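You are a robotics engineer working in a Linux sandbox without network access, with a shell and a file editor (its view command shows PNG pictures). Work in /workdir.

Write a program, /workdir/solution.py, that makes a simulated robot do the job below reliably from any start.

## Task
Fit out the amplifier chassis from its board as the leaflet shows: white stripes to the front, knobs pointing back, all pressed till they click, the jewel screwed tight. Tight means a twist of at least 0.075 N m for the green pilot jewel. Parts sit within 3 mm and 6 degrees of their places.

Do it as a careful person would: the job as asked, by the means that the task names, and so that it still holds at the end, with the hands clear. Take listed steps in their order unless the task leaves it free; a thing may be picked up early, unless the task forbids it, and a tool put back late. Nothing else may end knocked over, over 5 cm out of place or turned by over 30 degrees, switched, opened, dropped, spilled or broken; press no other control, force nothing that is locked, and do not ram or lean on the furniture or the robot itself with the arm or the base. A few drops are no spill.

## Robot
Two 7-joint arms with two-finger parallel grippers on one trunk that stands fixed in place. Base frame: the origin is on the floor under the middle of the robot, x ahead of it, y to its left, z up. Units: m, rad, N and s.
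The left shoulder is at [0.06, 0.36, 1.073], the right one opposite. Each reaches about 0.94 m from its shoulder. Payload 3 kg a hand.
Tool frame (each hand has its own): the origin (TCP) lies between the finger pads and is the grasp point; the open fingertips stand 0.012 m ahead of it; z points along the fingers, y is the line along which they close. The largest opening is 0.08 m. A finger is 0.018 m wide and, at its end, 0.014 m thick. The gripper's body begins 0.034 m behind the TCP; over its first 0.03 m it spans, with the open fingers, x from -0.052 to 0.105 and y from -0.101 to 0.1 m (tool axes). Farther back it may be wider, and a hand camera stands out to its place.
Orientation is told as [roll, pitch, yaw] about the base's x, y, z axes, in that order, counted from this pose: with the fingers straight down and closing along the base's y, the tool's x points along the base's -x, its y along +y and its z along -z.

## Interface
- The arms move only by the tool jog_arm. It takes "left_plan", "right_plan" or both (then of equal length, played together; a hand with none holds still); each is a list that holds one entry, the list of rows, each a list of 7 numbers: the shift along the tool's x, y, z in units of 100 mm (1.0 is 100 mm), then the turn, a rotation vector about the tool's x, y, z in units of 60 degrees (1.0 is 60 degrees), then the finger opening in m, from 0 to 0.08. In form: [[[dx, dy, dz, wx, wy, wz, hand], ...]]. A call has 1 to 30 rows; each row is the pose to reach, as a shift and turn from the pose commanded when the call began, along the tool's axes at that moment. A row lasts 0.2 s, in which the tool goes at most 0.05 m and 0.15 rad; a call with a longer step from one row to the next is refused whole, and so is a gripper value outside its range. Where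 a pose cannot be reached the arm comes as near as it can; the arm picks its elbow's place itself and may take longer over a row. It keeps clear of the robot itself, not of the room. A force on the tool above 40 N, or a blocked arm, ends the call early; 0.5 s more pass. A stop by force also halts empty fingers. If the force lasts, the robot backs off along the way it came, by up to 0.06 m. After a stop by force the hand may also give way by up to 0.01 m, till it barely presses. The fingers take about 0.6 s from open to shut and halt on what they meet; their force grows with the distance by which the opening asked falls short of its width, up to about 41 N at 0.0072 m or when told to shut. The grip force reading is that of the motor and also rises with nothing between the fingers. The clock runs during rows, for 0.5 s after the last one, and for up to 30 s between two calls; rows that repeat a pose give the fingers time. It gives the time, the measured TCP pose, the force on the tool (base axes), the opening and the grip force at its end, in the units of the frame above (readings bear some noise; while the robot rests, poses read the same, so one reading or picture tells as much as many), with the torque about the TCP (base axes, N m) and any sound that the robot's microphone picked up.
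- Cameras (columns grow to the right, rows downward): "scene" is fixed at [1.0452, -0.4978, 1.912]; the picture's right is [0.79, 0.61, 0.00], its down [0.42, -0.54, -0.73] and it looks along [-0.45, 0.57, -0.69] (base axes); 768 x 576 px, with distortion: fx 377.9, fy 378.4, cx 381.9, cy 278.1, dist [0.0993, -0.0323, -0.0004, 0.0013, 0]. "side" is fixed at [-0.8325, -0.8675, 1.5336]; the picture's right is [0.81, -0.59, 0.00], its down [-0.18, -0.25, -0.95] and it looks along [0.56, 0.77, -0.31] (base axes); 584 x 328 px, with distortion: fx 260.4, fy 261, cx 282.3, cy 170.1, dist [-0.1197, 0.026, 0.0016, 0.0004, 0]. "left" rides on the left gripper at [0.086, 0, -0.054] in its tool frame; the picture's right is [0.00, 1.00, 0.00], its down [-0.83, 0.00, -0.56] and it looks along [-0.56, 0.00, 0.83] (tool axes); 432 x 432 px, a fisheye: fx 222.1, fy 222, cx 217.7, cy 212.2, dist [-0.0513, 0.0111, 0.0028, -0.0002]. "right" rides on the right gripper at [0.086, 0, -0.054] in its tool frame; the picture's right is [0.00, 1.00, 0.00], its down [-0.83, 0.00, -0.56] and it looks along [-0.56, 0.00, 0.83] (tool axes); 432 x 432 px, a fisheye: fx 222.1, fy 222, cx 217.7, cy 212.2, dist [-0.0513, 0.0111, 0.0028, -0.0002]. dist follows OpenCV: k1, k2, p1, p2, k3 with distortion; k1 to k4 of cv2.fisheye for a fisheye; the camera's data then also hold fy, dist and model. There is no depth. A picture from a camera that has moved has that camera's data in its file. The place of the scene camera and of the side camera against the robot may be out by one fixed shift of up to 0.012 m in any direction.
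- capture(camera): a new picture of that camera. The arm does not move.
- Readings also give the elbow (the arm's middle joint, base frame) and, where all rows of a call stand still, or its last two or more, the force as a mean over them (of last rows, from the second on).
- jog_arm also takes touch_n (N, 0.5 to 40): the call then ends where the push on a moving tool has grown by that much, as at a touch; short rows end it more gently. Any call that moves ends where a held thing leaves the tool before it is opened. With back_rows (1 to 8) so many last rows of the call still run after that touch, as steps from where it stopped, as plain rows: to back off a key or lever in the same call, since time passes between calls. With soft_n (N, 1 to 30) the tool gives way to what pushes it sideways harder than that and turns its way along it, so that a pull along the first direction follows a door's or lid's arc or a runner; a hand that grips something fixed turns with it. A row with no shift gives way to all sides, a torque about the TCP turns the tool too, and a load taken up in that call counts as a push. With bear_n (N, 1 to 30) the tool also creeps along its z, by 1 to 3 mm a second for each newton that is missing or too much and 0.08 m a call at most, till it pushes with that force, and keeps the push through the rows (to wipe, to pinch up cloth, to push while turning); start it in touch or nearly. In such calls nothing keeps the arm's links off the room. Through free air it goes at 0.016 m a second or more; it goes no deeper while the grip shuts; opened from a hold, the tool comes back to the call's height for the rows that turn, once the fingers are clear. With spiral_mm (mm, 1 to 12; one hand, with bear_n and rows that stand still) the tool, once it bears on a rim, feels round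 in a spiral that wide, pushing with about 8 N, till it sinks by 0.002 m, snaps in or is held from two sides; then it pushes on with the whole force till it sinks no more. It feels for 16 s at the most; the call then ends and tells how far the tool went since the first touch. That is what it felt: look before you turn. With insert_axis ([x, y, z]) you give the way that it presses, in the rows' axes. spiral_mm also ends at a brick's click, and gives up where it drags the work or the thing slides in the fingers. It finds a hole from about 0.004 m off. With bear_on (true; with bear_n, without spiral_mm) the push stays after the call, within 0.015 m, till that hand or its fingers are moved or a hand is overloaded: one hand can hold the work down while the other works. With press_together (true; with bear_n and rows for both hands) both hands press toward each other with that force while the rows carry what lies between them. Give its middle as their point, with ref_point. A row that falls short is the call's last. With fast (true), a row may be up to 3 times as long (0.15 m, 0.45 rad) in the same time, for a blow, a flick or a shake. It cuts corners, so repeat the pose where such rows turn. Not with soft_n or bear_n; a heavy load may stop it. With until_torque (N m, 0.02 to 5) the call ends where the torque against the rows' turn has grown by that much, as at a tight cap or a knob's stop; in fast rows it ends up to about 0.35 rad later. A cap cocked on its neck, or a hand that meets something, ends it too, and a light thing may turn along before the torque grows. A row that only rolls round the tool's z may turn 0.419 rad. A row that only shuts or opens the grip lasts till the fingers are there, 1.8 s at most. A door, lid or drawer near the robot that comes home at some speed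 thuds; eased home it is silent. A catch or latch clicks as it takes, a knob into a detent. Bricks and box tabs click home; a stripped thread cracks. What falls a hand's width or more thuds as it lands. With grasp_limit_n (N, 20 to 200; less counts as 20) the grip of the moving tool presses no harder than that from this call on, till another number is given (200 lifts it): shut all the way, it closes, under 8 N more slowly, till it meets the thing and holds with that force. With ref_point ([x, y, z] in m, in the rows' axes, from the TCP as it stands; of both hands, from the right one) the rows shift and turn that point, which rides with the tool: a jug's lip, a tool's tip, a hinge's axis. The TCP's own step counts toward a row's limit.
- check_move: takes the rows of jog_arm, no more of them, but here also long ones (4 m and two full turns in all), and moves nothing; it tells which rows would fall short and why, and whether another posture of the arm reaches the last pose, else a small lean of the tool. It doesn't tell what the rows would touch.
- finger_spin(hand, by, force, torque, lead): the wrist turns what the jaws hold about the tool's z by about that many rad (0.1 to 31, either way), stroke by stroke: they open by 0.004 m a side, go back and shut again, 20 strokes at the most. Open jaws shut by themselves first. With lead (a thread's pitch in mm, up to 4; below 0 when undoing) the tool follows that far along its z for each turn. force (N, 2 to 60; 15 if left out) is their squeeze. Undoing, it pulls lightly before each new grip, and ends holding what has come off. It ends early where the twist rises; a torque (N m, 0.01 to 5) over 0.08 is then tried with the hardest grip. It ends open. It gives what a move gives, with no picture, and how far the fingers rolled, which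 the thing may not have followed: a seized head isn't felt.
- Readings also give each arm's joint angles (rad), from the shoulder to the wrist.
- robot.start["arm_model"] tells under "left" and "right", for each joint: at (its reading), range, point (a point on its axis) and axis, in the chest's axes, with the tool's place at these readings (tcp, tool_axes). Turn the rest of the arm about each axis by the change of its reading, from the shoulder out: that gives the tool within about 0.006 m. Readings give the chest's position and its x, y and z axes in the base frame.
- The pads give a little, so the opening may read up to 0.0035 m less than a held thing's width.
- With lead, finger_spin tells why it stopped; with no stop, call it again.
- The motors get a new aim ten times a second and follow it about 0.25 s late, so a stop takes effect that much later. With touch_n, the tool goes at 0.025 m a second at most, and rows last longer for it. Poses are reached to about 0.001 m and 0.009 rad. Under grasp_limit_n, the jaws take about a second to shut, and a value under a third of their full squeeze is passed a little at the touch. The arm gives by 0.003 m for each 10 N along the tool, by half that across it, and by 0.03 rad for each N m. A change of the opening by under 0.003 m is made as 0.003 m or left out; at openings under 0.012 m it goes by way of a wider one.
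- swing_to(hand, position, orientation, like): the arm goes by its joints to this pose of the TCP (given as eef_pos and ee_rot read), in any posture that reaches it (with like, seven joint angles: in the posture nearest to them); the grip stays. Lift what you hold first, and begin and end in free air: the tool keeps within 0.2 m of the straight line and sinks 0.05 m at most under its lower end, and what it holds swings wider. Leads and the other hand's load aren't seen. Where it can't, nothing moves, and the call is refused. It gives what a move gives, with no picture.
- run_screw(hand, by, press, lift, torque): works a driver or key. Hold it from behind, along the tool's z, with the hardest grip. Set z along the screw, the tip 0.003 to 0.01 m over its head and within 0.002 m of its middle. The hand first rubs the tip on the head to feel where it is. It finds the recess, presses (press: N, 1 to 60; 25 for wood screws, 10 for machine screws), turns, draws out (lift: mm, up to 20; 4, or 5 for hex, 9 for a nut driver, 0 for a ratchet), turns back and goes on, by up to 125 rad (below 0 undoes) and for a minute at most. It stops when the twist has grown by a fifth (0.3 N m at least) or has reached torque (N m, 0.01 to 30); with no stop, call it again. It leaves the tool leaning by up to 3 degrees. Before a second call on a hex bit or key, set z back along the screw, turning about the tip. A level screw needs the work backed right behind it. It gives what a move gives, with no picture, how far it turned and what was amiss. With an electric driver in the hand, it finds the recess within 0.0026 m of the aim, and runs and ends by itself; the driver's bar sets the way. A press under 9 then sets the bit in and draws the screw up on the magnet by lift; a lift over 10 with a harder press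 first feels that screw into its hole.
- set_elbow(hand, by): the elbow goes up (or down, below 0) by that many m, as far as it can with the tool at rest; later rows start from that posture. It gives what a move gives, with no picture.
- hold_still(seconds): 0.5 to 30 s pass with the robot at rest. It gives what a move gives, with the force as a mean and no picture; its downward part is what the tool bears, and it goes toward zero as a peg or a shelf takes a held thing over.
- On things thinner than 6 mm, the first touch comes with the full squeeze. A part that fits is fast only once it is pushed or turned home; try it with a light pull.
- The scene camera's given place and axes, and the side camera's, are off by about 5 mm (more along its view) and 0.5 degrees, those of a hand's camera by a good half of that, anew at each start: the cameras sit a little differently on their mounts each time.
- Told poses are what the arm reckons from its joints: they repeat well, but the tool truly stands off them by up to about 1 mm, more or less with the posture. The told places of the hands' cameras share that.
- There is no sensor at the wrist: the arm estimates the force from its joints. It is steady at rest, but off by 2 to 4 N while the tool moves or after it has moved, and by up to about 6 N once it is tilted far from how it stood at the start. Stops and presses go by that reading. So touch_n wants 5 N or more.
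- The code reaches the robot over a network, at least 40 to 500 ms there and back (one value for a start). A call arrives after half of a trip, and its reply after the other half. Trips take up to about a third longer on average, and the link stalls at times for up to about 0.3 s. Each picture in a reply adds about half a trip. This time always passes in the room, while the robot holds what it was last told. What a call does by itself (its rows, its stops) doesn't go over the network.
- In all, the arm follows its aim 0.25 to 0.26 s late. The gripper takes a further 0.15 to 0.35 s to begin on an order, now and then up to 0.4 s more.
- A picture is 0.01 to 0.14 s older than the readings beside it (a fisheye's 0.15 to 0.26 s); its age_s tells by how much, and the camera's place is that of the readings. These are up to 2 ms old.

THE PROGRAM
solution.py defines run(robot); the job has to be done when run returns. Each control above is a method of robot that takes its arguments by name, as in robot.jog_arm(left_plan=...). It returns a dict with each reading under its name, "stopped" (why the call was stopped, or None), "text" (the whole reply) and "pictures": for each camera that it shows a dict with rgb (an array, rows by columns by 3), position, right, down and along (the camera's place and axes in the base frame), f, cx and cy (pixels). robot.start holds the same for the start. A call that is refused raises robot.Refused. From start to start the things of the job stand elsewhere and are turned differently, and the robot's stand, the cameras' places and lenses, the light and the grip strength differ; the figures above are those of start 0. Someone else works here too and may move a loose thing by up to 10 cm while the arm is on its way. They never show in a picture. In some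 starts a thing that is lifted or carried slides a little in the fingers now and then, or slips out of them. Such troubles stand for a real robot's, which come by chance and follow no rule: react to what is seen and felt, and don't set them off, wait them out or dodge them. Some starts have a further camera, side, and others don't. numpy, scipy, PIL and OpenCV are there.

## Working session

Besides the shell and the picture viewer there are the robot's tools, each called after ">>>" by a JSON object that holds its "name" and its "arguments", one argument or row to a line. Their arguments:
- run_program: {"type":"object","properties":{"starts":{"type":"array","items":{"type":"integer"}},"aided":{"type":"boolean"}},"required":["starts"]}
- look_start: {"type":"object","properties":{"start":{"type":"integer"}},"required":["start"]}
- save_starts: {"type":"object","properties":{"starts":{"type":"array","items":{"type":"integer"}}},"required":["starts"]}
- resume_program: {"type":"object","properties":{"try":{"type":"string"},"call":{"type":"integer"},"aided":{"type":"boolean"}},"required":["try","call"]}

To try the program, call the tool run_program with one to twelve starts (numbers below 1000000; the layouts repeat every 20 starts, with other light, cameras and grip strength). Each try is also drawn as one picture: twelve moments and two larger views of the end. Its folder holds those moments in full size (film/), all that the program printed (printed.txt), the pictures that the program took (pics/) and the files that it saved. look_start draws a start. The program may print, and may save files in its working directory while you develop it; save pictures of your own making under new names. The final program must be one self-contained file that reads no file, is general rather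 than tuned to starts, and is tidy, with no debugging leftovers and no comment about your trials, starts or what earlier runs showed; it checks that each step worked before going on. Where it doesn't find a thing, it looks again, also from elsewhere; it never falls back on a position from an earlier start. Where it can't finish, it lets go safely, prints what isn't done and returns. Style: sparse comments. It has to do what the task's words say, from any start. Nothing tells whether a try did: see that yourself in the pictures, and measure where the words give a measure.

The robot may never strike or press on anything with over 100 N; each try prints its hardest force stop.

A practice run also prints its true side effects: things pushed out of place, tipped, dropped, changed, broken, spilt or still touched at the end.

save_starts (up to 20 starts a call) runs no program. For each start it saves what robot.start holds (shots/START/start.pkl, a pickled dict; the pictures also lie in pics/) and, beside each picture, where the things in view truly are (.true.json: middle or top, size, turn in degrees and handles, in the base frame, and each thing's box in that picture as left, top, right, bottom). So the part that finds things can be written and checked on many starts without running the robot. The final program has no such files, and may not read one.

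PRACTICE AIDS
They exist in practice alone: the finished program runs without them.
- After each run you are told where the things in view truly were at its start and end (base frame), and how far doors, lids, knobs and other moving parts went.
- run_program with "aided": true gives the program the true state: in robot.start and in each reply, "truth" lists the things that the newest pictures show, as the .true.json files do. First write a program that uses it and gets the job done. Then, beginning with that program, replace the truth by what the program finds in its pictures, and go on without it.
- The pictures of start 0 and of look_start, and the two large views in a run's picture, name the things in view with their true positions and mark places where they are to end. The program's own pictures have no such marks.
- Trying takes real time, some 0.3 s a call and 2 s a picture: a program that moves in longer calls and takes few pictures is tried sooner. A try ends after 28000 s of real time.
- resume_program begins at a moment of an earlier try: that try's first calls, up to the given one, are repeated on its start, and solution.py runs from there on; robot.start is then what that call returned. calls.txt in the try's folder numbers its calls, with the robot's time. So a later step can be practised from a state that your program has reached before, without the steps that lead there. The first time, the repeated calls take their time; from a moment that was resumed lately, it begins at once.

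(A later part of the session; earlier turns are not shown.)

View /tmp/m.png

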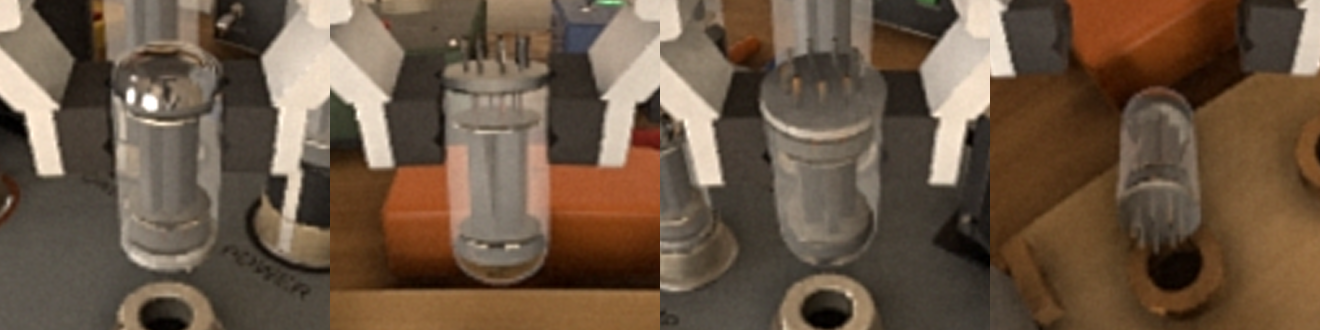

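```bash
cd /workdir/dev; cmp /workdir/solution.py /tmp/solution_clean_040.py && echo same; wc -l p*.py; cat p6_job.py
```

```text
same
  278 p1_model.py
  142 p2_arm.py
  201 p3_camera.py
  228 p4_parts.py
  250 p5_scene.py
  685 p6_job.py
 1784 total


# ---------------------------------------------------------------- choosing grips

NOTCH = rad(5)
YAWS, TILTS = np.arange(-36, 36) * NOTCH, np.arange(-2, 7) * NOTCH
SUMS = (np.arange(72)[:, None] + np.arange(72)) % 72
EASY = 0.005
LEGIBLE, CLEAR = 0.06, 0.2        # weights of a mark's readings


@dataclass
class Leg:
    """One carry of an upright part, to a rest or, where that is None, to its place."""
    arm: Arm
    tilt: float
    take: float
    put: float
    turn: float
    rest: np.ndarray = None


def ease(arms, relief, kind, seat, skew=0.0):
    """How well a hand fits round an upright part at that seat, by arm, tilt and yaw; 0 where it does not."""
    poses = np.array([[pose_at(seat + kind.grip * UP, yaw + skew, tilt) for yaw in YAWS] for tilt in TILTS])
    reached = np.array([arm.reaches(poses) for arm in arms])
    wanted, room = reached.any(0) & (np.abs(YAWS) < rad(121)), np.zeros(poses.shape[:2])
    room[wanted] = relief.room(poses[wanted], kind.opening)
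    worth = room + 0.004 - 0.0008 * np.abs(YAWS) - 0.002 * np.abs(TILTS)[:, None] - 0.2 * TILTS[:, None] ** 6
    return reached * (room > 0) * worth


def grips(here, there):
    """Ease of a carry by arm, tilt, the notches that it turns the part, and the yaw of the grip."""
    return np.minimum(here[:, :, None], there[:, :, SUMS])


def next_leg(arms, scene, part, goal, turn, direct):
    """The first of up to three carries that bring the part, now at that turn, to its place the right way round."""
    kind, relief = part.kind, scene.relief(part)
    notches = round((turn - scene.chassis.yaw) / NOTCH) % 72
    skew = wrap(turn - notches * NOTCH)
    start, end = ease(arms, relief, kind, part.seat, skew), ease(arms, relief, kind, goal, scene.chassis.yaw)
    if kind is JEWEL:
        end[:, TILTS != 0] = 0
    arrived = (np.arange(72) == 0) | (not kind.keyed)

    def onward(here, there, worth):
        return np.minimum(grips(here, there).max((0, 1, 3)), worth[SUMS]).max(1)

    def best(options):
        worth, rest, there, later = max(((onward(start, there, later)[notches], rest, there, later)
                                         for rest, there, later in options), key=lambda option: option[0])
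        table = grips(start, there) + 0.01 * (start[:, :, None] + there[:, :, SUMS])
        table *= (later[SUMS[notches]] > worth - 1e-6)[:, None]
        side, tilt, swing, yaw = np.unravel_index(table.argmax(), table.shape)
        return worth, Leg(arms[side], TILTS[tilt], YAWS[yaw] + skew, YAWS[SUMS[swing, yaw]] + scene.chassis.yaw,
                          SUMS[notches, swing] * NOTCH + scene.chassis.yaw, rest)

    worth, leg = best([(None, end, arrived * 1.0)]) if direct else (0, None)
    if worth < EASY and len(rests := scene.rests(part)):
        tables = [ease(arms, relief, kind, rest, scene.chassis.yaw) for rest in rests]
        after = [onward(table, end, arrived * 1.0) for table in tables]
        longer = [np.max([onward(table, *then) for then in zip(tables, after)], 0) for table in tables]
        for later in (after, longer):
            relay = best(zip(rests, tables, later))
            if worth < EASY and relay[0] > worth + 0.001:
                worth, leg = relay
    return leg if worth > 0 else None


def fallen_grips(arm, part, near_rest):
    """Poses that close the hand across a part that lies or leans, and how good a hold each is for righting it."""
    kind, across = part.kind, ring(part.axis, YAWS[::2])
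    across = across[np.abs(across[:, 2]) < 0.55]
    heights = [kind.height / 2] if kind.squat else np.arange(kind.grip + 0.004, 0, -0.004)
    tilts, backs = rad(np.arange(-50, 51, 10)), np.arange(5) * 0.003
    k, tilt, height, back = lattice(np.arange(len(across)), tilts, heights, backs).reshape(-1, 4).T
    x, y, z = across[k.astype(int)].T
    on_axis = np.c_[part.seat + np.outer(height, part.axis), arm.wound(np.arctan2(-x, y)), tilt, np.arcsin(z)]
    poses = backed(on_axis, back[:, None])
    upright = np.arctan2(*-(part.axis @ tool_axes(poses))[:, ::2].T)
    crosswise, lengthwise = np.abs([np.sin(upright), np.cos(upright)])
    bite = (0.012 - back) * crosswise + 0.005 * lengthwise
    firm = (bite > 0.0029) & (height + back * lengthwise < kind.grip + 0.0105)
    if kind.squat:
        flaw = 0.01 * np.abs(upright - upright.clip(rad(-45), rad(20))) + (not near_rest)
    else:
        askew = np.abs(np.abs(upright) - np.pi / 2)
        high = near_rest & (height > 0.027 + 0.012 * askew)
        low = (height < kind.grip - 0.024 - 0.012 * askew) & (upright > 0) & (not near_rest)
        from_top = near_rest & (height > kind.grip - 0.001) & (np.abs(upright - rad(10)) < rad(21))
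        flaw = np.where(from_top, 0, np.where((high | low) & (askew < rad(25)), 0.003, 0.02)
                        + 0.006 * askew + 0.08 * np.abs(height - kind.height / 2))
    fit = firm & (flaw < 1) & arm.reaches(poses)
    return poses[fit], -(flaw + 0.5 * back + 0.005 * np.abs(z) + 0.0005 * np.abs(poses[:, 3]) + 0.003 * tilt ** 2)[fit]


def touches(arm, part):
    """Poses that set the shut fingertips on top of a part, and how good each is for dragging it."""
    kind = part.kind
    yaw, tilt, aside, along = lattice(arm.wound(YAWS[::2]), rad([0, 15, 25, 35, 45, -25, -35, -45]), [-0.01, 0, 0.01],
                                      [0] if kind.squat else np.array([-0.3, 0, 0.25]) * kind.height).reshape(-1, 4).T
    tops = part.middle + np.outer(along, part.axis) + (kind.radius if part.lies else kind.height / 2) * UP
    poses = np.c_[tops, yaw, tilt, 0 * yaw]
    x, y, z = np.moveaxis(tool_axes(poses), -1, 0)
    poses[:, :3] -= 0.009 * np.sign(tilt)[:, None] * x + aside[:, None] * y + 0.012 * z
    flaw = (0.4 * np.abs(aside) + 0.1 * np.abs(along) + 0.003 * np.abs(tilt)
            + 0.005 * (tilt != 0) * np.abs(y @ part.axis) + 0.001 * np.abs(yaw))
    fit = arm.reaches(poses)
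    return poses[fit], -flaw[fit]


def second_grip(giver, held_at, heights, tilts):
    """A pose in which the other hand can grip the part that the giver holds; None if the hands would touch."""
    seat, axis = giver.load.at(held_at)
    lean = np.arctan2(giver.sign * axis[1], axis[2])
    poses = np.array([pose_at(seat + height * axis, giver.sign * np.pi / 2, min(tilt - lean, rad(100)))
                      for height in heights for tilt in tilts])
    gaps = KDTree(placed(held_at, hand(giver.width))).query(placed(poses, hand(giver.width)))[0].min(1)
    return poses[np.minimum(gaps, 0.009).argmax()] if gaps.max() > 0.005 else None


# ---------------------------------------------------------------- the job

class Job:
    def __init__(self, robot):
        self.arms = [Arm(robot, 'left'), Arm(robot, 'right')]
        self.scene = None
        self.stops = self.redone = 0

    def other(self, arm):
        return self.arms[arm is self.arms[0]]

    # ---- getting about

    def go(self, arm, goal):
        relief, origin = self.scene.relief(), arm.pose
        for _ in range(2):
            if arm.move(*relief.route(arm, goal)):
                return arm.settle()
            if arm.reply['stopped'] and 'out of reach' not in arm.reply['text']:
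                self.stops += 1
                break
        self.scene.balks.append(goal)
        arm.move(*relief.route(arm, origin), step=0.015)
        raise (Setback if self.stops < 4 else Trouble)(f'the {arm.side} arm was stopped on its way')

    def park(self, arm):
        rest = pose_at((0.53, 0.36 * arm.sign, self.scene.chassis.origin[2] + 0.18))
        if np.linalg.norm(arm.pose - rest) > 0.01:
            self.go(arm, rest)

    def stand_clear(self):
        for arm in self.arms:
            self.park(arm)
        return True

    def travel(self, arm, goal):
        self.park(self.other(arm))
        self.go(arm, goal)

    def look_round(self, point, arm=None, yaws=(60, 0, -60)):
        """Views of a point of the chassis frame from several sides."""
        point = self.scene.chassis.at(point, 0.105)
        arm = arm or min(self.arms, key=lambda a: apart(a.shoulder, point))
        arm.opening = 0.08
        xs, ys = np.arange(-0.12, 0.03, 0.02), np.arange(-0.12, 0.13, 0.02)
        offsets = lattice(xs, ys, [0.0], [0.0], rad([0, 10, 20]), [0.0]).reshape(-1, 6)
        relief, views = self.scene.relief(), []
        for yaw in sorted(rad(yaws), reverse=arm.pose[3] > 0):
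            poses = pose_at(point, self.scene.chassis.yaw + yaw) + offsets
            rise = relief.rise(poses, arm.shape())
            poses[:, 2] += rise
            cost = np.linalg.norm(offsets[:, :2], axis=1) + 2 * rise + 0.06 * offsets[:, 4] + (arm.reach(poses) < 0.012)
            self.travel(arm, poses[cost.argmin()])
            views.append(arm.look())
        return views

    def face(self, part):
        return self.look_round(self.scene.chassis.local(part.seat) - [0.02, 0, 0], yaws=(45, 0, -45))

    # ---- finding things

    def find_chassis(self):
        for x in (0.62, 0.7, 0.52):
            for arm in self.arms:
                arm.move(pose_at((x, 0.2 * arm.sign, 1.18)), rest=2)
            views = [arm.look() for arm in self.arms]
            match, chassis = spot_chassis(views)
            if match > 0.5:
                self.scene = Scene(chassis)
                self.place_leaflet(views)
                return
        raise Trouble('the chassis was not found')

    def place_leaflet(self, views):
        contrast, leaflet = spot_leaflet(views, self.scene.chassis)
        if contrast > 0.35:
            self.scene.leaflet = leaflet

    def calibrate(self, views, level=None):
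        mounts = [arm.camera.mount for arm in self.arms]
        for slack in (0.02, 0.006, 0.003)[level is not None:]:
            seen = [s for view in views for s in sightings(view, self.scene.chassis, socket_marks(), slack)]
            if len(seen) < 2 * len(views):
                raise Setback('too few sockets showed')
            self.scene.chassis, misses = adjust(self.scene.chassis, seen, mounts, level)
        if np.median(misses) > 1:
            raise Setback('the sockets did not fit the chassis')

    def feel_deck(self, arm):
        arm.opening = 0.0
        self.travel(arm, pose_at(self.scene.chassis.at((PILOT[0], -0.01), 0.03), self.scene.chassis.yaw))
        if arm.shift(-0.032 * UP, step=0.003, rest=0, touch_n=6):
            raise Setback('the deck was not felt')
        level = arm.measured()[2] - 0.012
        arm.shift(0.03 * UP)
        return level

    def survey(self):
        self.find_chassis()
        views = [v for arm in self.arms[::-1] for v in self.look_round((0, 0.09 * arm.sign), arm)]
        self.calibrate(views)
        self.calibrate(views, self.feel_deck(self.arms[0]))
        scene = self.scene
        balance(views, scene.chassis)
        scene.marks = socket_marks() + printed_marks(views, scene.chassis)
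        self.place_leaflet(views)
        for sign in (1, -1):
            views += self.look_round((0, 0.27 * sign))
            scene.search(views[-3:], (BOARD[0][0], 0.275 * sign), (BOARD[1][0], 0.085))
        scene.cups = [np.r_[scene.chassis.local(part.seat)[:2], BOARD_LEVEL + (part.kind.cup or PEG)]
                      for part in scene.parts if part.known and not part.kind.squat]
        self.seek(lambda: not all(part.known for part in scene.parts))
        scene.bare = scene.masked(views)
        return True

    def seek(self, wanted):
        """Looks for what is wanted: where parts were last seen, all over the board, beside it, at doubtful finds."""
        if not wanted():
            return
        scene, doubtful = self.scene, []
        self.stand_clear()
        last = [scene.chassis.local(part.seat)[:2] for part in scene.strayed()]
        board = sorted(lattice([0.04, -0.08], [0.33, 0.11, -0.11, -0.33]).reshape(-1, 2),
                       key=lambda centre: min((apart(centre, spot) for spot in last), default=0))
        beside = [(-0.06, -np.copysign(0.52, scene.chassis.local(scene.leaflet.origin)[1]))] if scene.leaflet else []
        for centre in last + board + beside:
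            if wanted():
                views = self.look_round(centre)
                scene.check(views)
                doubtful += scene.search(views, centre, (0.12, 0.12))
        for _, centre in sorted(doubtful, key=lambda find: -find[0])[:4]:
            if wanted():
                scene.search(self.look_round(centre), centre, (0.02, 0.02), LIKELY)
        for part in scene.strayed():
            part.seat = None

    # ---- handling

    def take(self, arm, part, pose, lead):
        """Goes in along lead, grips the part and lifts it a little."""
        kind, start, before = part.kind, arm.pose, shifted(pose, -lead)
        part.known = False
        if not arm.move(before, step=0.005, rest=0, touch_n=9):
            before = start
        else:
            arm.move(pose, step=0.005, touch_n=7)
        load = Load.held_at(arm.pose, part, part.seat, part.axis)
        if np.linalg.norm((arm.pose - pose)[:3]) > (0.009 if part.lies else 0.003) or load.bite < 0.002:
            self.scene.balks.append(pose)
            arm.move(before, start, step=0.015)
            raise Setback(f'the hand met something on its way to the {kind.name}')
        arm.jaws(0.0)
        arm.load, arm.source = load if arm.holds(kind) else None, None
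        lifted = shifted(arm.pose, (kind.pins + 0.012) * UP)
        if not (arm.load and any(arm.move(lifted, step=0.006) for _ in range(2))):
            arm.load = None
            arm.jaws(kind.opening)
            arm.move(before, start, step=0.015)
            raise Setback(f'the {kind.name} did not come with the hand')

    def pick(self, part, leg):
        """Takes an upright part after a close look at it; gives the yaw at which to put it."""
        arm, kind, scene = leg.arm, part.kind, self.scene
        arm.opening = kind.opening
        self.travel(arm, pose_at(part.seat + (kind.height + 0.035) * UP, leg.take, leg.tilt))
        view = arm.look()
        scene.follow(view)
        scene.check([view])
        alone = scene.masked([view], part)
        if part.share(*alone) > 0.4:
            score, seat, _ = refine(kind, alone, part.seat, UP, 0.0025 * np.eye(3)[:2], colour_weight=1)
            part.known &= score > GONE and apart(seat, part.seat) < 0.0035
            part.seat = (part.seat + seat) / 2
        if scene.strayed():
            raise Setback(f'things round the {kind.name} have moved')
        scene.read_mark(part, [view])
        turn, weight = part.mark()
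        grip = pose_at(part.seat + kind.grip * UP, leg.take, leg.tilt)
        self.take(arm, part, grip, -(kind.height - kind.grip + 0.02) * UP)
        arm.source = part.seat, leg.take
        return leg.put + (wrap(leg.turn - turn - leg.put + leg.take) if weight > LEGIBLE else 0)

    def inspect(self, arm):
        """Sees how the part sits in the hand."""
< truncated lines 317-401 >
....measured()[2] > home[2] + 0.003:
            raise Setback('the jewel did not go onto its thread')
        start = (arm.measured()[:3] + self.scene.chassis.world(seat) + JEWEL.grip * UP) / 2
        arm.load = None
        arm.jaws(JEWEL.opening)

        def stroke(turns, angle, force, torque):
            # The hand's body clears the transformer only within a quarter turn from here.
            arm.move(pose_at(start - min(turns, THREAD_TURNS) * THREAD_PITCH * UP, self.scene.chassis.yaw + rad(52)))
            return arm.spin(angle, force, torque)

        for turns in np.arange(0, THREAD_TURNS + 1.5, 0.25):
            if stroke(turns, np.pi / 2, 15, 0.1) and turns >= THREAD_TURNS - 1:
                break
        tight = any([stroke(turns, 0.5, 25, 0.13) for _ in range(2)]) or stroke(turns, 0.5, 25, 0.09)
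        self.release(arm, JEWEL)
        if not tight:
            raise Setback('the jewel did not come tight')

    # ---- parts that have fallen or are hemmed in

    def near_rest(self, arm, part):
        relief = self.scene.relief(part)
        return any(ease([arm], relief, part.kind, rest).any() for rest in self.scene.rests(part))

    def best_grip(self, part, relief, near_rests, tight=False):
        """(arm, pose, opening) of a grip, or None."""
        options, opening = [], part.kind.opening - 0.006 * tight
        for arm, near_rest in zip(self.arms, near_rests):
            poses, worth = fallen_grips(arm, part, near_rest)
            room = np.minimum(*(relief.room(backed(poses, by), opening) for by in (0, 0.025)))
            options += [(worth[k] + min(room[k], 0.009), arm, poses[k], opening)
                        for k in np.flatnonzero(room > MARGINS[0] * (not tight))]
        return max(options, key=lambda option: option[0])[1:] if options else None

    def lift(self, part, tight=False):
        """Takes the part as it lies; the first approach is for a close look."""
        kind, scene = part.kind, self.scene
        grip = self.best_grip(part, scene.relief(part), [self.near_rest(arm, part) for arm in self.arms], tight)
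        if not grip:
            return False
        arm, pose, arm.opening = grip
        self.travel(arm, backed(pose, 0.05))
        if part.lies and len(part.views) < 4:
            views = part.views + [arm.look()]
            score, seat, axis = scene.locate(kind, scene.masked(views, part), part.seat, part.axis)
            part.put(seat, axis, views)
            part.known = score > GONE
        else:
            self.take(arm, part, pose, 0.035 * tool_axes(pose)[:, 2])
        return True

    def way_out(self, part, relief):
        """The shortest slide on its own level to where the part can be gripped, or else the best toward open ground."""
        near_rests = [self.near_rest(arm, part) for arm in self.arms]
        body, level = outline(part.kind, part.seat, part.axis, -0.004), relief.gaps(part.middle, 0)
        bearings = np.arctan2(*part.axis[1::-1]) + np.add.outer(rad([0, 8, -8, 16, -16]), [0, np.pi]).ravel()
        ways, slides = ring(UP, bearings if part.lies else YAWS[::9]), []
        ways = [way for way in ways if all(way @ last > -0.7 for last in part.drags[-1:])]
        for length in np.arange(0.015, 0.14, 0.015):
            ways = [way for way in ways if relief.gaps(body + length * way, 0).min() > -0.002
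                    and abs(relief.gaps(part.middle + (length + 0.008) * way, 0) - level) < 0.004]
            slides += [length * way for way in ways]
        for slide in slides:
            if self.best_grip(replace(part, seat=part.seat + slide), relief, near_rests):
                return slide
        side = np.sign(self.scene.chassis.local(part.seat)[1])
        to_open = self.scene.chassis.at((-0.085, 0.29 * side)) - part.middle
        slide = min(slides, key=partial(apart, to_open), default=0 * UP)
        return slide if apart(to_open, slide) < apart(to_open, 0) - 0.01 else None

    def drag(self, part):
        """Slides the part toward more room under the shut fingertips."""
        relief = self.scene.relief(part)
        way = self.way_out(part, relief) if len(part.drags) < 8 and (part.lies or part.kind.squat) else None
        if way is None:
            return False
        options = []
        for arm, length in product(self.arms, (0.02, min(1.25 * np.linalg.norm(way), 0.04))):
            poses, worth = touches(arm, part)
            stages = np.outer([0, length / 2, length], unit(way))
            room = np.min([relief.room(shifted(poses, by), 0.0) for by in stages], 0)
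            options += [(worth[k] + min(room[k], 0.006) + 0.2 * length, arm, poses[k], length)
                        for k in np.flatnonzero(room * arm.reaches(shifted(poses, length * unit(way))))]
        if not options:
            return False
        _, arm, pose, length = max(options, key=lambda option: option[0])
        arm.opening = 0.0
        self.travel(arm, shifted(pose, 0.02 * UP))
        part.known, part.drags = False, part.drags + [unit(way)]
        arm.lower(shifted(pose, -0.006 * UP))
        if abs(arm.pose[2] - pose[2]) < 0.005:
            arm.shift(length * unit(way), step=0.004, bear_n=4, insert_axis=arm.down())
        else:
            self.scene.balks.append(pose)
        arm.shift(0.03 * UP)
        return True

    def make_room(self, stuck):
        """Moves a neighbour to a rest or, failing that, stands it loosely in its socket."""
        scene = self.scene
        near = [part for part in scene.parts if part.known and part.upright and not part.fitted
                and part is not stuck and apart(part.seat, stuck.middle) < 0.12]
        for part in sorted(near, key=lambda part: (part.kind is CAN, apart(part.seat, stuck.middle))):
            rests = sorted(scene.rests(part), key=lambda rest: -apart(rest, stuck.middle))
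            for rest in rests + list(scene.free(part, halfway(part.kind) if part.kind.cup else [])):
                swept = stuck.kind is JEWEL and not part.kind.squat and within(scene.chassis.local(rest), PILOT, 0.135)
                if apart(rest, stuck.middle) > 0.12 and not swept and self.set_aside(part, rest):
                    stuck.drags = []
                    return True
        return False

    def set_aside(self, part, rest):
        for _ in range(3):
            leg = self.plan(part, self.scene.chassis.local(rest))
            if leg:
                self.carry(part, replace(leg, rest=rest) if leg.rest is None else leg)
            if not leg or leg.rest is None:
                break
        return bool(leg)

    def hand_over(self, giver):
        """The other hand takes the part from above or, while this hand is in the way of that, by its foot."""
        taker, load = self.other(giver), giver.load
        part, kind, level = load.part, load.part.kind, np.sign(load.tilt) * np.pi / 2
        meeting = self.scene.chassis.at((-0.105, -0.05 * giver.sign), 0.14)
        held_at, pose = load.pose_for(meeting, -giver.sign * level, load.tilt - level), None
        if self.near_rest(taker, part):
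            pose = second_grip(giver, held_at, kind.grip + np.array([0, 0.004]), rad([15, 25, 5]))
        if pose is None and self.near_rest(giver, part):
            pose = second_grip(giver, held_at, np.linspace(max(kind.grip - 0.04, 0.003), 0.003, 10), [np.pi / 2])
        if pose is None or kind.squat or abs(load.tilt - level) > rad(27):
            return False
        self.travel(giver, held_at)
        pose = shifted(pose, (giver.pose - held_at)[:3])
        before, aside = backed(pose, 0.06), np.array([0, -0.17 * giver.sign, 0.03])
        taker.opening = kind.opening + 0.008
        self.go(taker, shifted(before, aside))
        if not (taker.move(before) and taker.move(pose, step=0.005, touch_n=8)):
            taker.move(before, shifted(before, aside))
            raise Setback('the hands could not meet')
        taker.settle()
        taker.jaws(0.0)
        if taker.holds(kind):
            taker.load, giver.load = Load.held_at(pose, part, *giver.load.at(giver.pose)), None
            taker.source = None
        free = taker if giver.load else giver
        free.jaws(kind.opening + 0.008)
        free.move(backed(free.pose, 0.05), backed(free.pose, 0.05) + [0, 0.15 * free.sign, 0.03, 0, 0, 0])
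        if giver.load:
            raise Setback('the second hand missed the part')
        return True

    def stow(self, arm, lying=False):
        """Stands or lays the part on a rest. A squat one may be let go leaning, and tips over from there."""
        load, kind, relief = arm.load, arm.load.part.kind, self.scene.relief()
        leans = {load.tilt - np.clip(load.tilt, rad(low), rad(30)) for low in (-50, -40, -30)} if kind.squat else [0.0]
        leans = [np.sign(load.tilt) * np.pi / 2] if lying else leans
        options = list(product(self.scene.rests(load.part, lying), arm.wound(YAWS), leans))
        poses = np.array([load.pose_for(*option) for option in options]).reshape(-1, 6)
        room = relief.room(poses, kind.opening) * arm.reaches(poses) * (np.abs(poses[:, 4]) < rad(55))
        if lying:
            room *= relief.gaps(placed(poses, outline(kind, load.seat, load.axis)), 0.006).min(-1, initial=1) > -0.002
        if not room.any():
            return False
        away, aside, _ = load.at(poses)[1].T
        worth = (room - 0.001 * np.abs(poses[:, 3]) - 0.01 * apart(poses, arm.pose) - 0.02 * np.hypot(away, aside)
                 - 0.02 * (away if kind.squat else np.abs(aside)))
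        rest, yaw, lean = options[np.where(room > 0, worth, -1).argmax()]
        self.set_down(arm, rest, yaw, lean=lean)
        return True

    # ---- the order of things

    def plan(self, part, seat):
        """The part's next leg. A stripe that does not show is to the back; a knob without a pointer is upside down."""
        scene = self.scene
        if part.kind.keyed and part.mark()[1] < CLEAR:
            scene.read_mark(part, self.face(part))
        hidden = part.kind.keyed and part.mark()[1] < LEGIBLE
        if hidden and part.kind is KNOB:
            return part.put(part.seat + KNOB.height * UP, -UP)
        turn = np.pi if hidden else part.mark()[0]
        return next_leg(self.arms, scene, part, scene.chassis.world(seat), turn, not hidden)

    def carry(self, part, leg):
        self.set_down(leg.arm, leg.rest, self.pick(part, leg), (leg.turn, min(part.mark()[1], CLEAR) / 2))

    def fit(self, part, leg, seat):
        yaw = self.pick(part, leg)
        part.seat = self.scene.chassis.world(seat)
        (self.screw_on if part.kind is JEWEL else self.press_in)(leg.arm, seat, yaw)
        part.put(self.scene.chassis.world(seat) - (part.kind is JEWEL) * THREAD_TURNS * THREAD_PITCH * UP)
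        self.confirm(leg.arm, part)
        part.fitted, self.scene.balks, self.redone = True, [], 0
        return True

    def confirm(self, arm, part):
        """Sees that the part is in its place and the right way round."""
        scene = self.scene

        def shows(views):
            scene.read_mark(part, views)
            score, seat, _ = refine(part.kind, views, part.seat, UP, 0.001 * np.eye(3)[:2],
                                    rounds=4, count=60, colour_weight=1)
            return score > GONE and apart(seat, part.seat) < 0.004

        def straight(least):
            turn, weight = part.mark()
            return not part.kind.keyed or (weight > least and abs(wrap(turn - scene.chassis.yaw)) < rad(4.5))

        if shows([arm.look()]) and straight(1.5 * CLEAR):
            return
        part.readings = []
        part.known = shows(self.face(part))
        if not part.known:
            raise Setback(f'the {part.kind.name} does not show in its place')
        if not straight(LEGIBLE):
            self.redone += 1
            if self.redone <= 2:
                raise Setback(f'the {part.kind.name} sits askew')
            print(f'the {part.kind.name} may be turned off its mark')

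    def advance(self, kind, seat):
        """Moves a part of that kind one leg on; True once it is in its place."""
        scene = self.scene
        for arm in self.arms:
            if arm.twisted:
                self.stand_clear()
                arm.unwind()
        self.seek(lambda: scene.strayed() or not scene.loose(kind))
        parts, relays = scene.loose(kind), []
        for reach in (0.07, 0.02):
            parts = [part for part in parts if within(scene.chassis.local(part.middle), seat, reach)] or parts
        for part in parts:
            leg = part.upright and self.plan(part, seat)
            if leg and leg.rest is None:
                return self.fit(part, leg, seat)
            relays += [(part, leg)] * bool(leg)
        if relays:
            return self.carry(*relays[0])
        stuck = [part for part in parts if not part.upright] or parts
        remedies = self.lift, self.drag, partial(self.lift, tight=True), self.make_room
        if not any(remedy(part) for remedy in remedies for part in stuck):
            raise Trouble(f'there is no way to move the {kind.name}' if parts else f'no {kind.name} was found')
        return False

    def empty_hands(self):
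        for passes in range(3):
            for arm in [arm for arm in self.arms if arm.load]:
                if arm.source is not None:
                    self.put_back(arm)
                elif not (self.stow(arm) or passes < 2 and self.hand_over(arm) or self.stow(arm, lying=True)):
                    raise Trouble(f'there is no room to put the {arm.load.part.kind.name} down')

    def let_go(self):
        """Lays whatever is still held on the front of the deck."""
        for arm in self.arms:
            if arm.load:
                above = pose_at(self.scene.chassis.at((PILOT[0] + 0.012, 0.03), 0.11), -arm.sign * np.pi / 2)
                self.travel(arm, above)
                arm.lower(shifted(above, -0.1 * UP))
                self.release(arm, arm.load.part.kind)

    def persist(self, action, *arguments):
        """Repeats the action until it gives something."""
        for _ in range(24):
            try:
                self.empty_hands()
                if action(*arguments):
                    return
            except Setback as setback:
                print(f'{setback}; trying again')
        raise Trouble('too many tries failed')

    def run(self):
        left = list(STEPS)
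        try:
            self.persist(self.survey)
            while left:
                kind, place, height = left[0]
                self.persist(self.advance, kind, np.array([*place, height]))
                print(f'fitted the {left.pop(0)[0].name}')
        except Trouble as trouble:
            print(f'{trouble}; not done:', ', '.join(kind.name for kind, _, _ in left))
        if self.scene:
            with suppress(Trouble):
                self.let_go()
            with suppress(Trouble):
                self.persist(self.stand_clear)


def run(robot):
    Job(robot).run()
```

```bash
cd /workdir/dev; sed -n 310,408p p6_job.py
```

```text
        return view

    def bring(self, arm, seat, yaw, headroom, lean=0.0):
        """Holds the part over a seat of the chassis frame; gives the pose that has it there."""
        self.travel(arm, arm.load.pose_for(self.scene.chassis.world(seat) + (headroom + 0.014) * UP, yaw, lean))
        self.scene.follow(arm.look() if lean else self.inspect(arm))
        home = arm.load.pose_for(self.scene.chassis.world(seat), yaw, lean)
        above = max(headroom, arm.pose[2] - home[2], self.scene.relief().rise(home, PALM))
        arm.move(shifted(home, above * UP), step=0.01)
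        arm.settle()
        return home

    def release(self, arm, kind):
        arm.load = None
        arm.jaws(kind.opening)
        arm.shift((kind.height - kind.grip + 0.03) * UP)
        arm.settle()

    def set_down(self, arm, seat, yaw, mark=(0.0, 0.0), lean=0.0):
        part = arm.load.part
        seat = self.scene.chassis.local(seat)
        home = self.bring(arm, seat, yaw, part.kind.pins + 0.01, lean)
        arm.lower(shifted(home, -0.012 * UP))
        if not (part.kind.squat or lean) and arm.measured()[2] > home[2] + 0.004:
            arm.feel_round(8, 4)
            self.inspect(arm)
            foot, axis = arm.load.at(arm.measured())
            if self.scene.chassis.local(foot)[2] > seat[2] + 0.006 or axis[2] < 0.99:
                raise Setback(f'the {part.kind.name} did not come to stand')
        part.put(self.scene.chassis.world(seat) + (arm.measured() - home)[:3] * [1, 1, 0])
        part.readings, part.known = [mark], not lean
        self.release(arm, part.kind)

    def put_back(self, arm):
        source, arm.source = arm.source, None
        self.set_down(arm, *source)

    def press_in(self, arm, seat, yaw):
        kind = arm.load.part.kind
        self.bring(arm, seat, yaw, kind.travel + 0.006 + (0.045 if kind is SHIELD else 0))

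        def gap():
            return (arm.load.at(arm.measured())[0] - self.scene.chassis.world(seat))[2]

        def check_entry():
            if not arm.clicked:
                self.inspect(arm)
                if gap() > kind.travel - 0.0025 + 0.0015 * (kind is not SHIELD) or arm.load.at(arm.pose)[1][2] < 0.99:
                    raise Setback(f'the {kind.name} did not enter its place')

        arm.clicked = False
        arm.lower(shifted(arm.pose, -(gap() + 0.003) * UP))
        first = gap()
        if kind.travel - 0.003 < first < kind.travel + 0.004:
            arm.shift(-0.02 * UP, step=0.0015, rest=0, touch_n=14)
        if not arm.clicked and gap() > kind.travel - 0.0035 and (gap() > first - 0.0015 or gap() > kind.travel - 0.001):
            arm.feel_round(30 if first < kind.travel + 0.004 else 8, 4)
            check_entry()
        for force in (30, 40):
            if not arm.clicked:
                arm.shift(-0.04 * UP, step=0.0015, rest=0, touch_n=force)
                check_entry()
        self.release(arm, kind)
        if not arm.clicked:
            self.press_on_top(arm, kind, self.scene.chassis.world(seat), yaw)

    def press_on_top(self, arm, kind, seat, yaw):
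        arm.jaws(0.0)
        tilt = arm.pose[4]
        top = backed(pose_at(seat + kind.height * UP, yaw, tilt), 0.012)
        arm.move(shifted(top, (kind.travel + 0.008) * UP))
        arm.move(shifted(top, -0.035 * UP), step=0.002, rest=0, touch_n=40)
        home = arm.measured()[2] < top[2] + 0.002 + 0.009 * abs(tilt)
        arm.shift(0.03 * UP)
        if not (arm.clicked or home):
            raise Setback(f'the {kind.name} did not click home')

    def screw_on(self, arm, seat, yaw):
        home = self.bring(arm, seat, yaw, JEWEL.travel + 0.006)
        arm.clicked = False
        arm.lower(shifted(home, -0.003 * UP))
        entered = arm.measured()[2] < home[2] + 0.001 or arm.feel_round(8, 3)
        if not entered or arm.measured()[2] > home[2] + 0.003:
            raise Setback('the jewel did not go onto its thread')
        start = (arm.measured()[:3] + self.scene.chassis.world(seat) + JEWEL.grip * UP) / 2
        arm.load = None
        arm.jaws(JEWEL.opening)

        def stroke(turns, angle, force, torque):
            # The hand's body clears the transformer only within a quarter turn from here.
            arm.move(pose_at(start - min(turns, THREAD_TURNS) * THREAD_PITCH * UP, self.scene.chassis.yaw + rad(52)))
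            return arm.spin(angle, force, torque)

        for turns in np.arange(0, THREAD_TURNS + 1.5, 0.25):
            if stroke(turns, np.pi / 2, 15, 0.1) and turns >= THREAD_TURNS - 1:
                break
        tight = any([stroke(turns, 0.5, 25, 0.13) for _ in range(2)]) or stroke(turns, 0.5, 25, 0.09)
        self.release(arm, JEWEL)
        if not tight:
```

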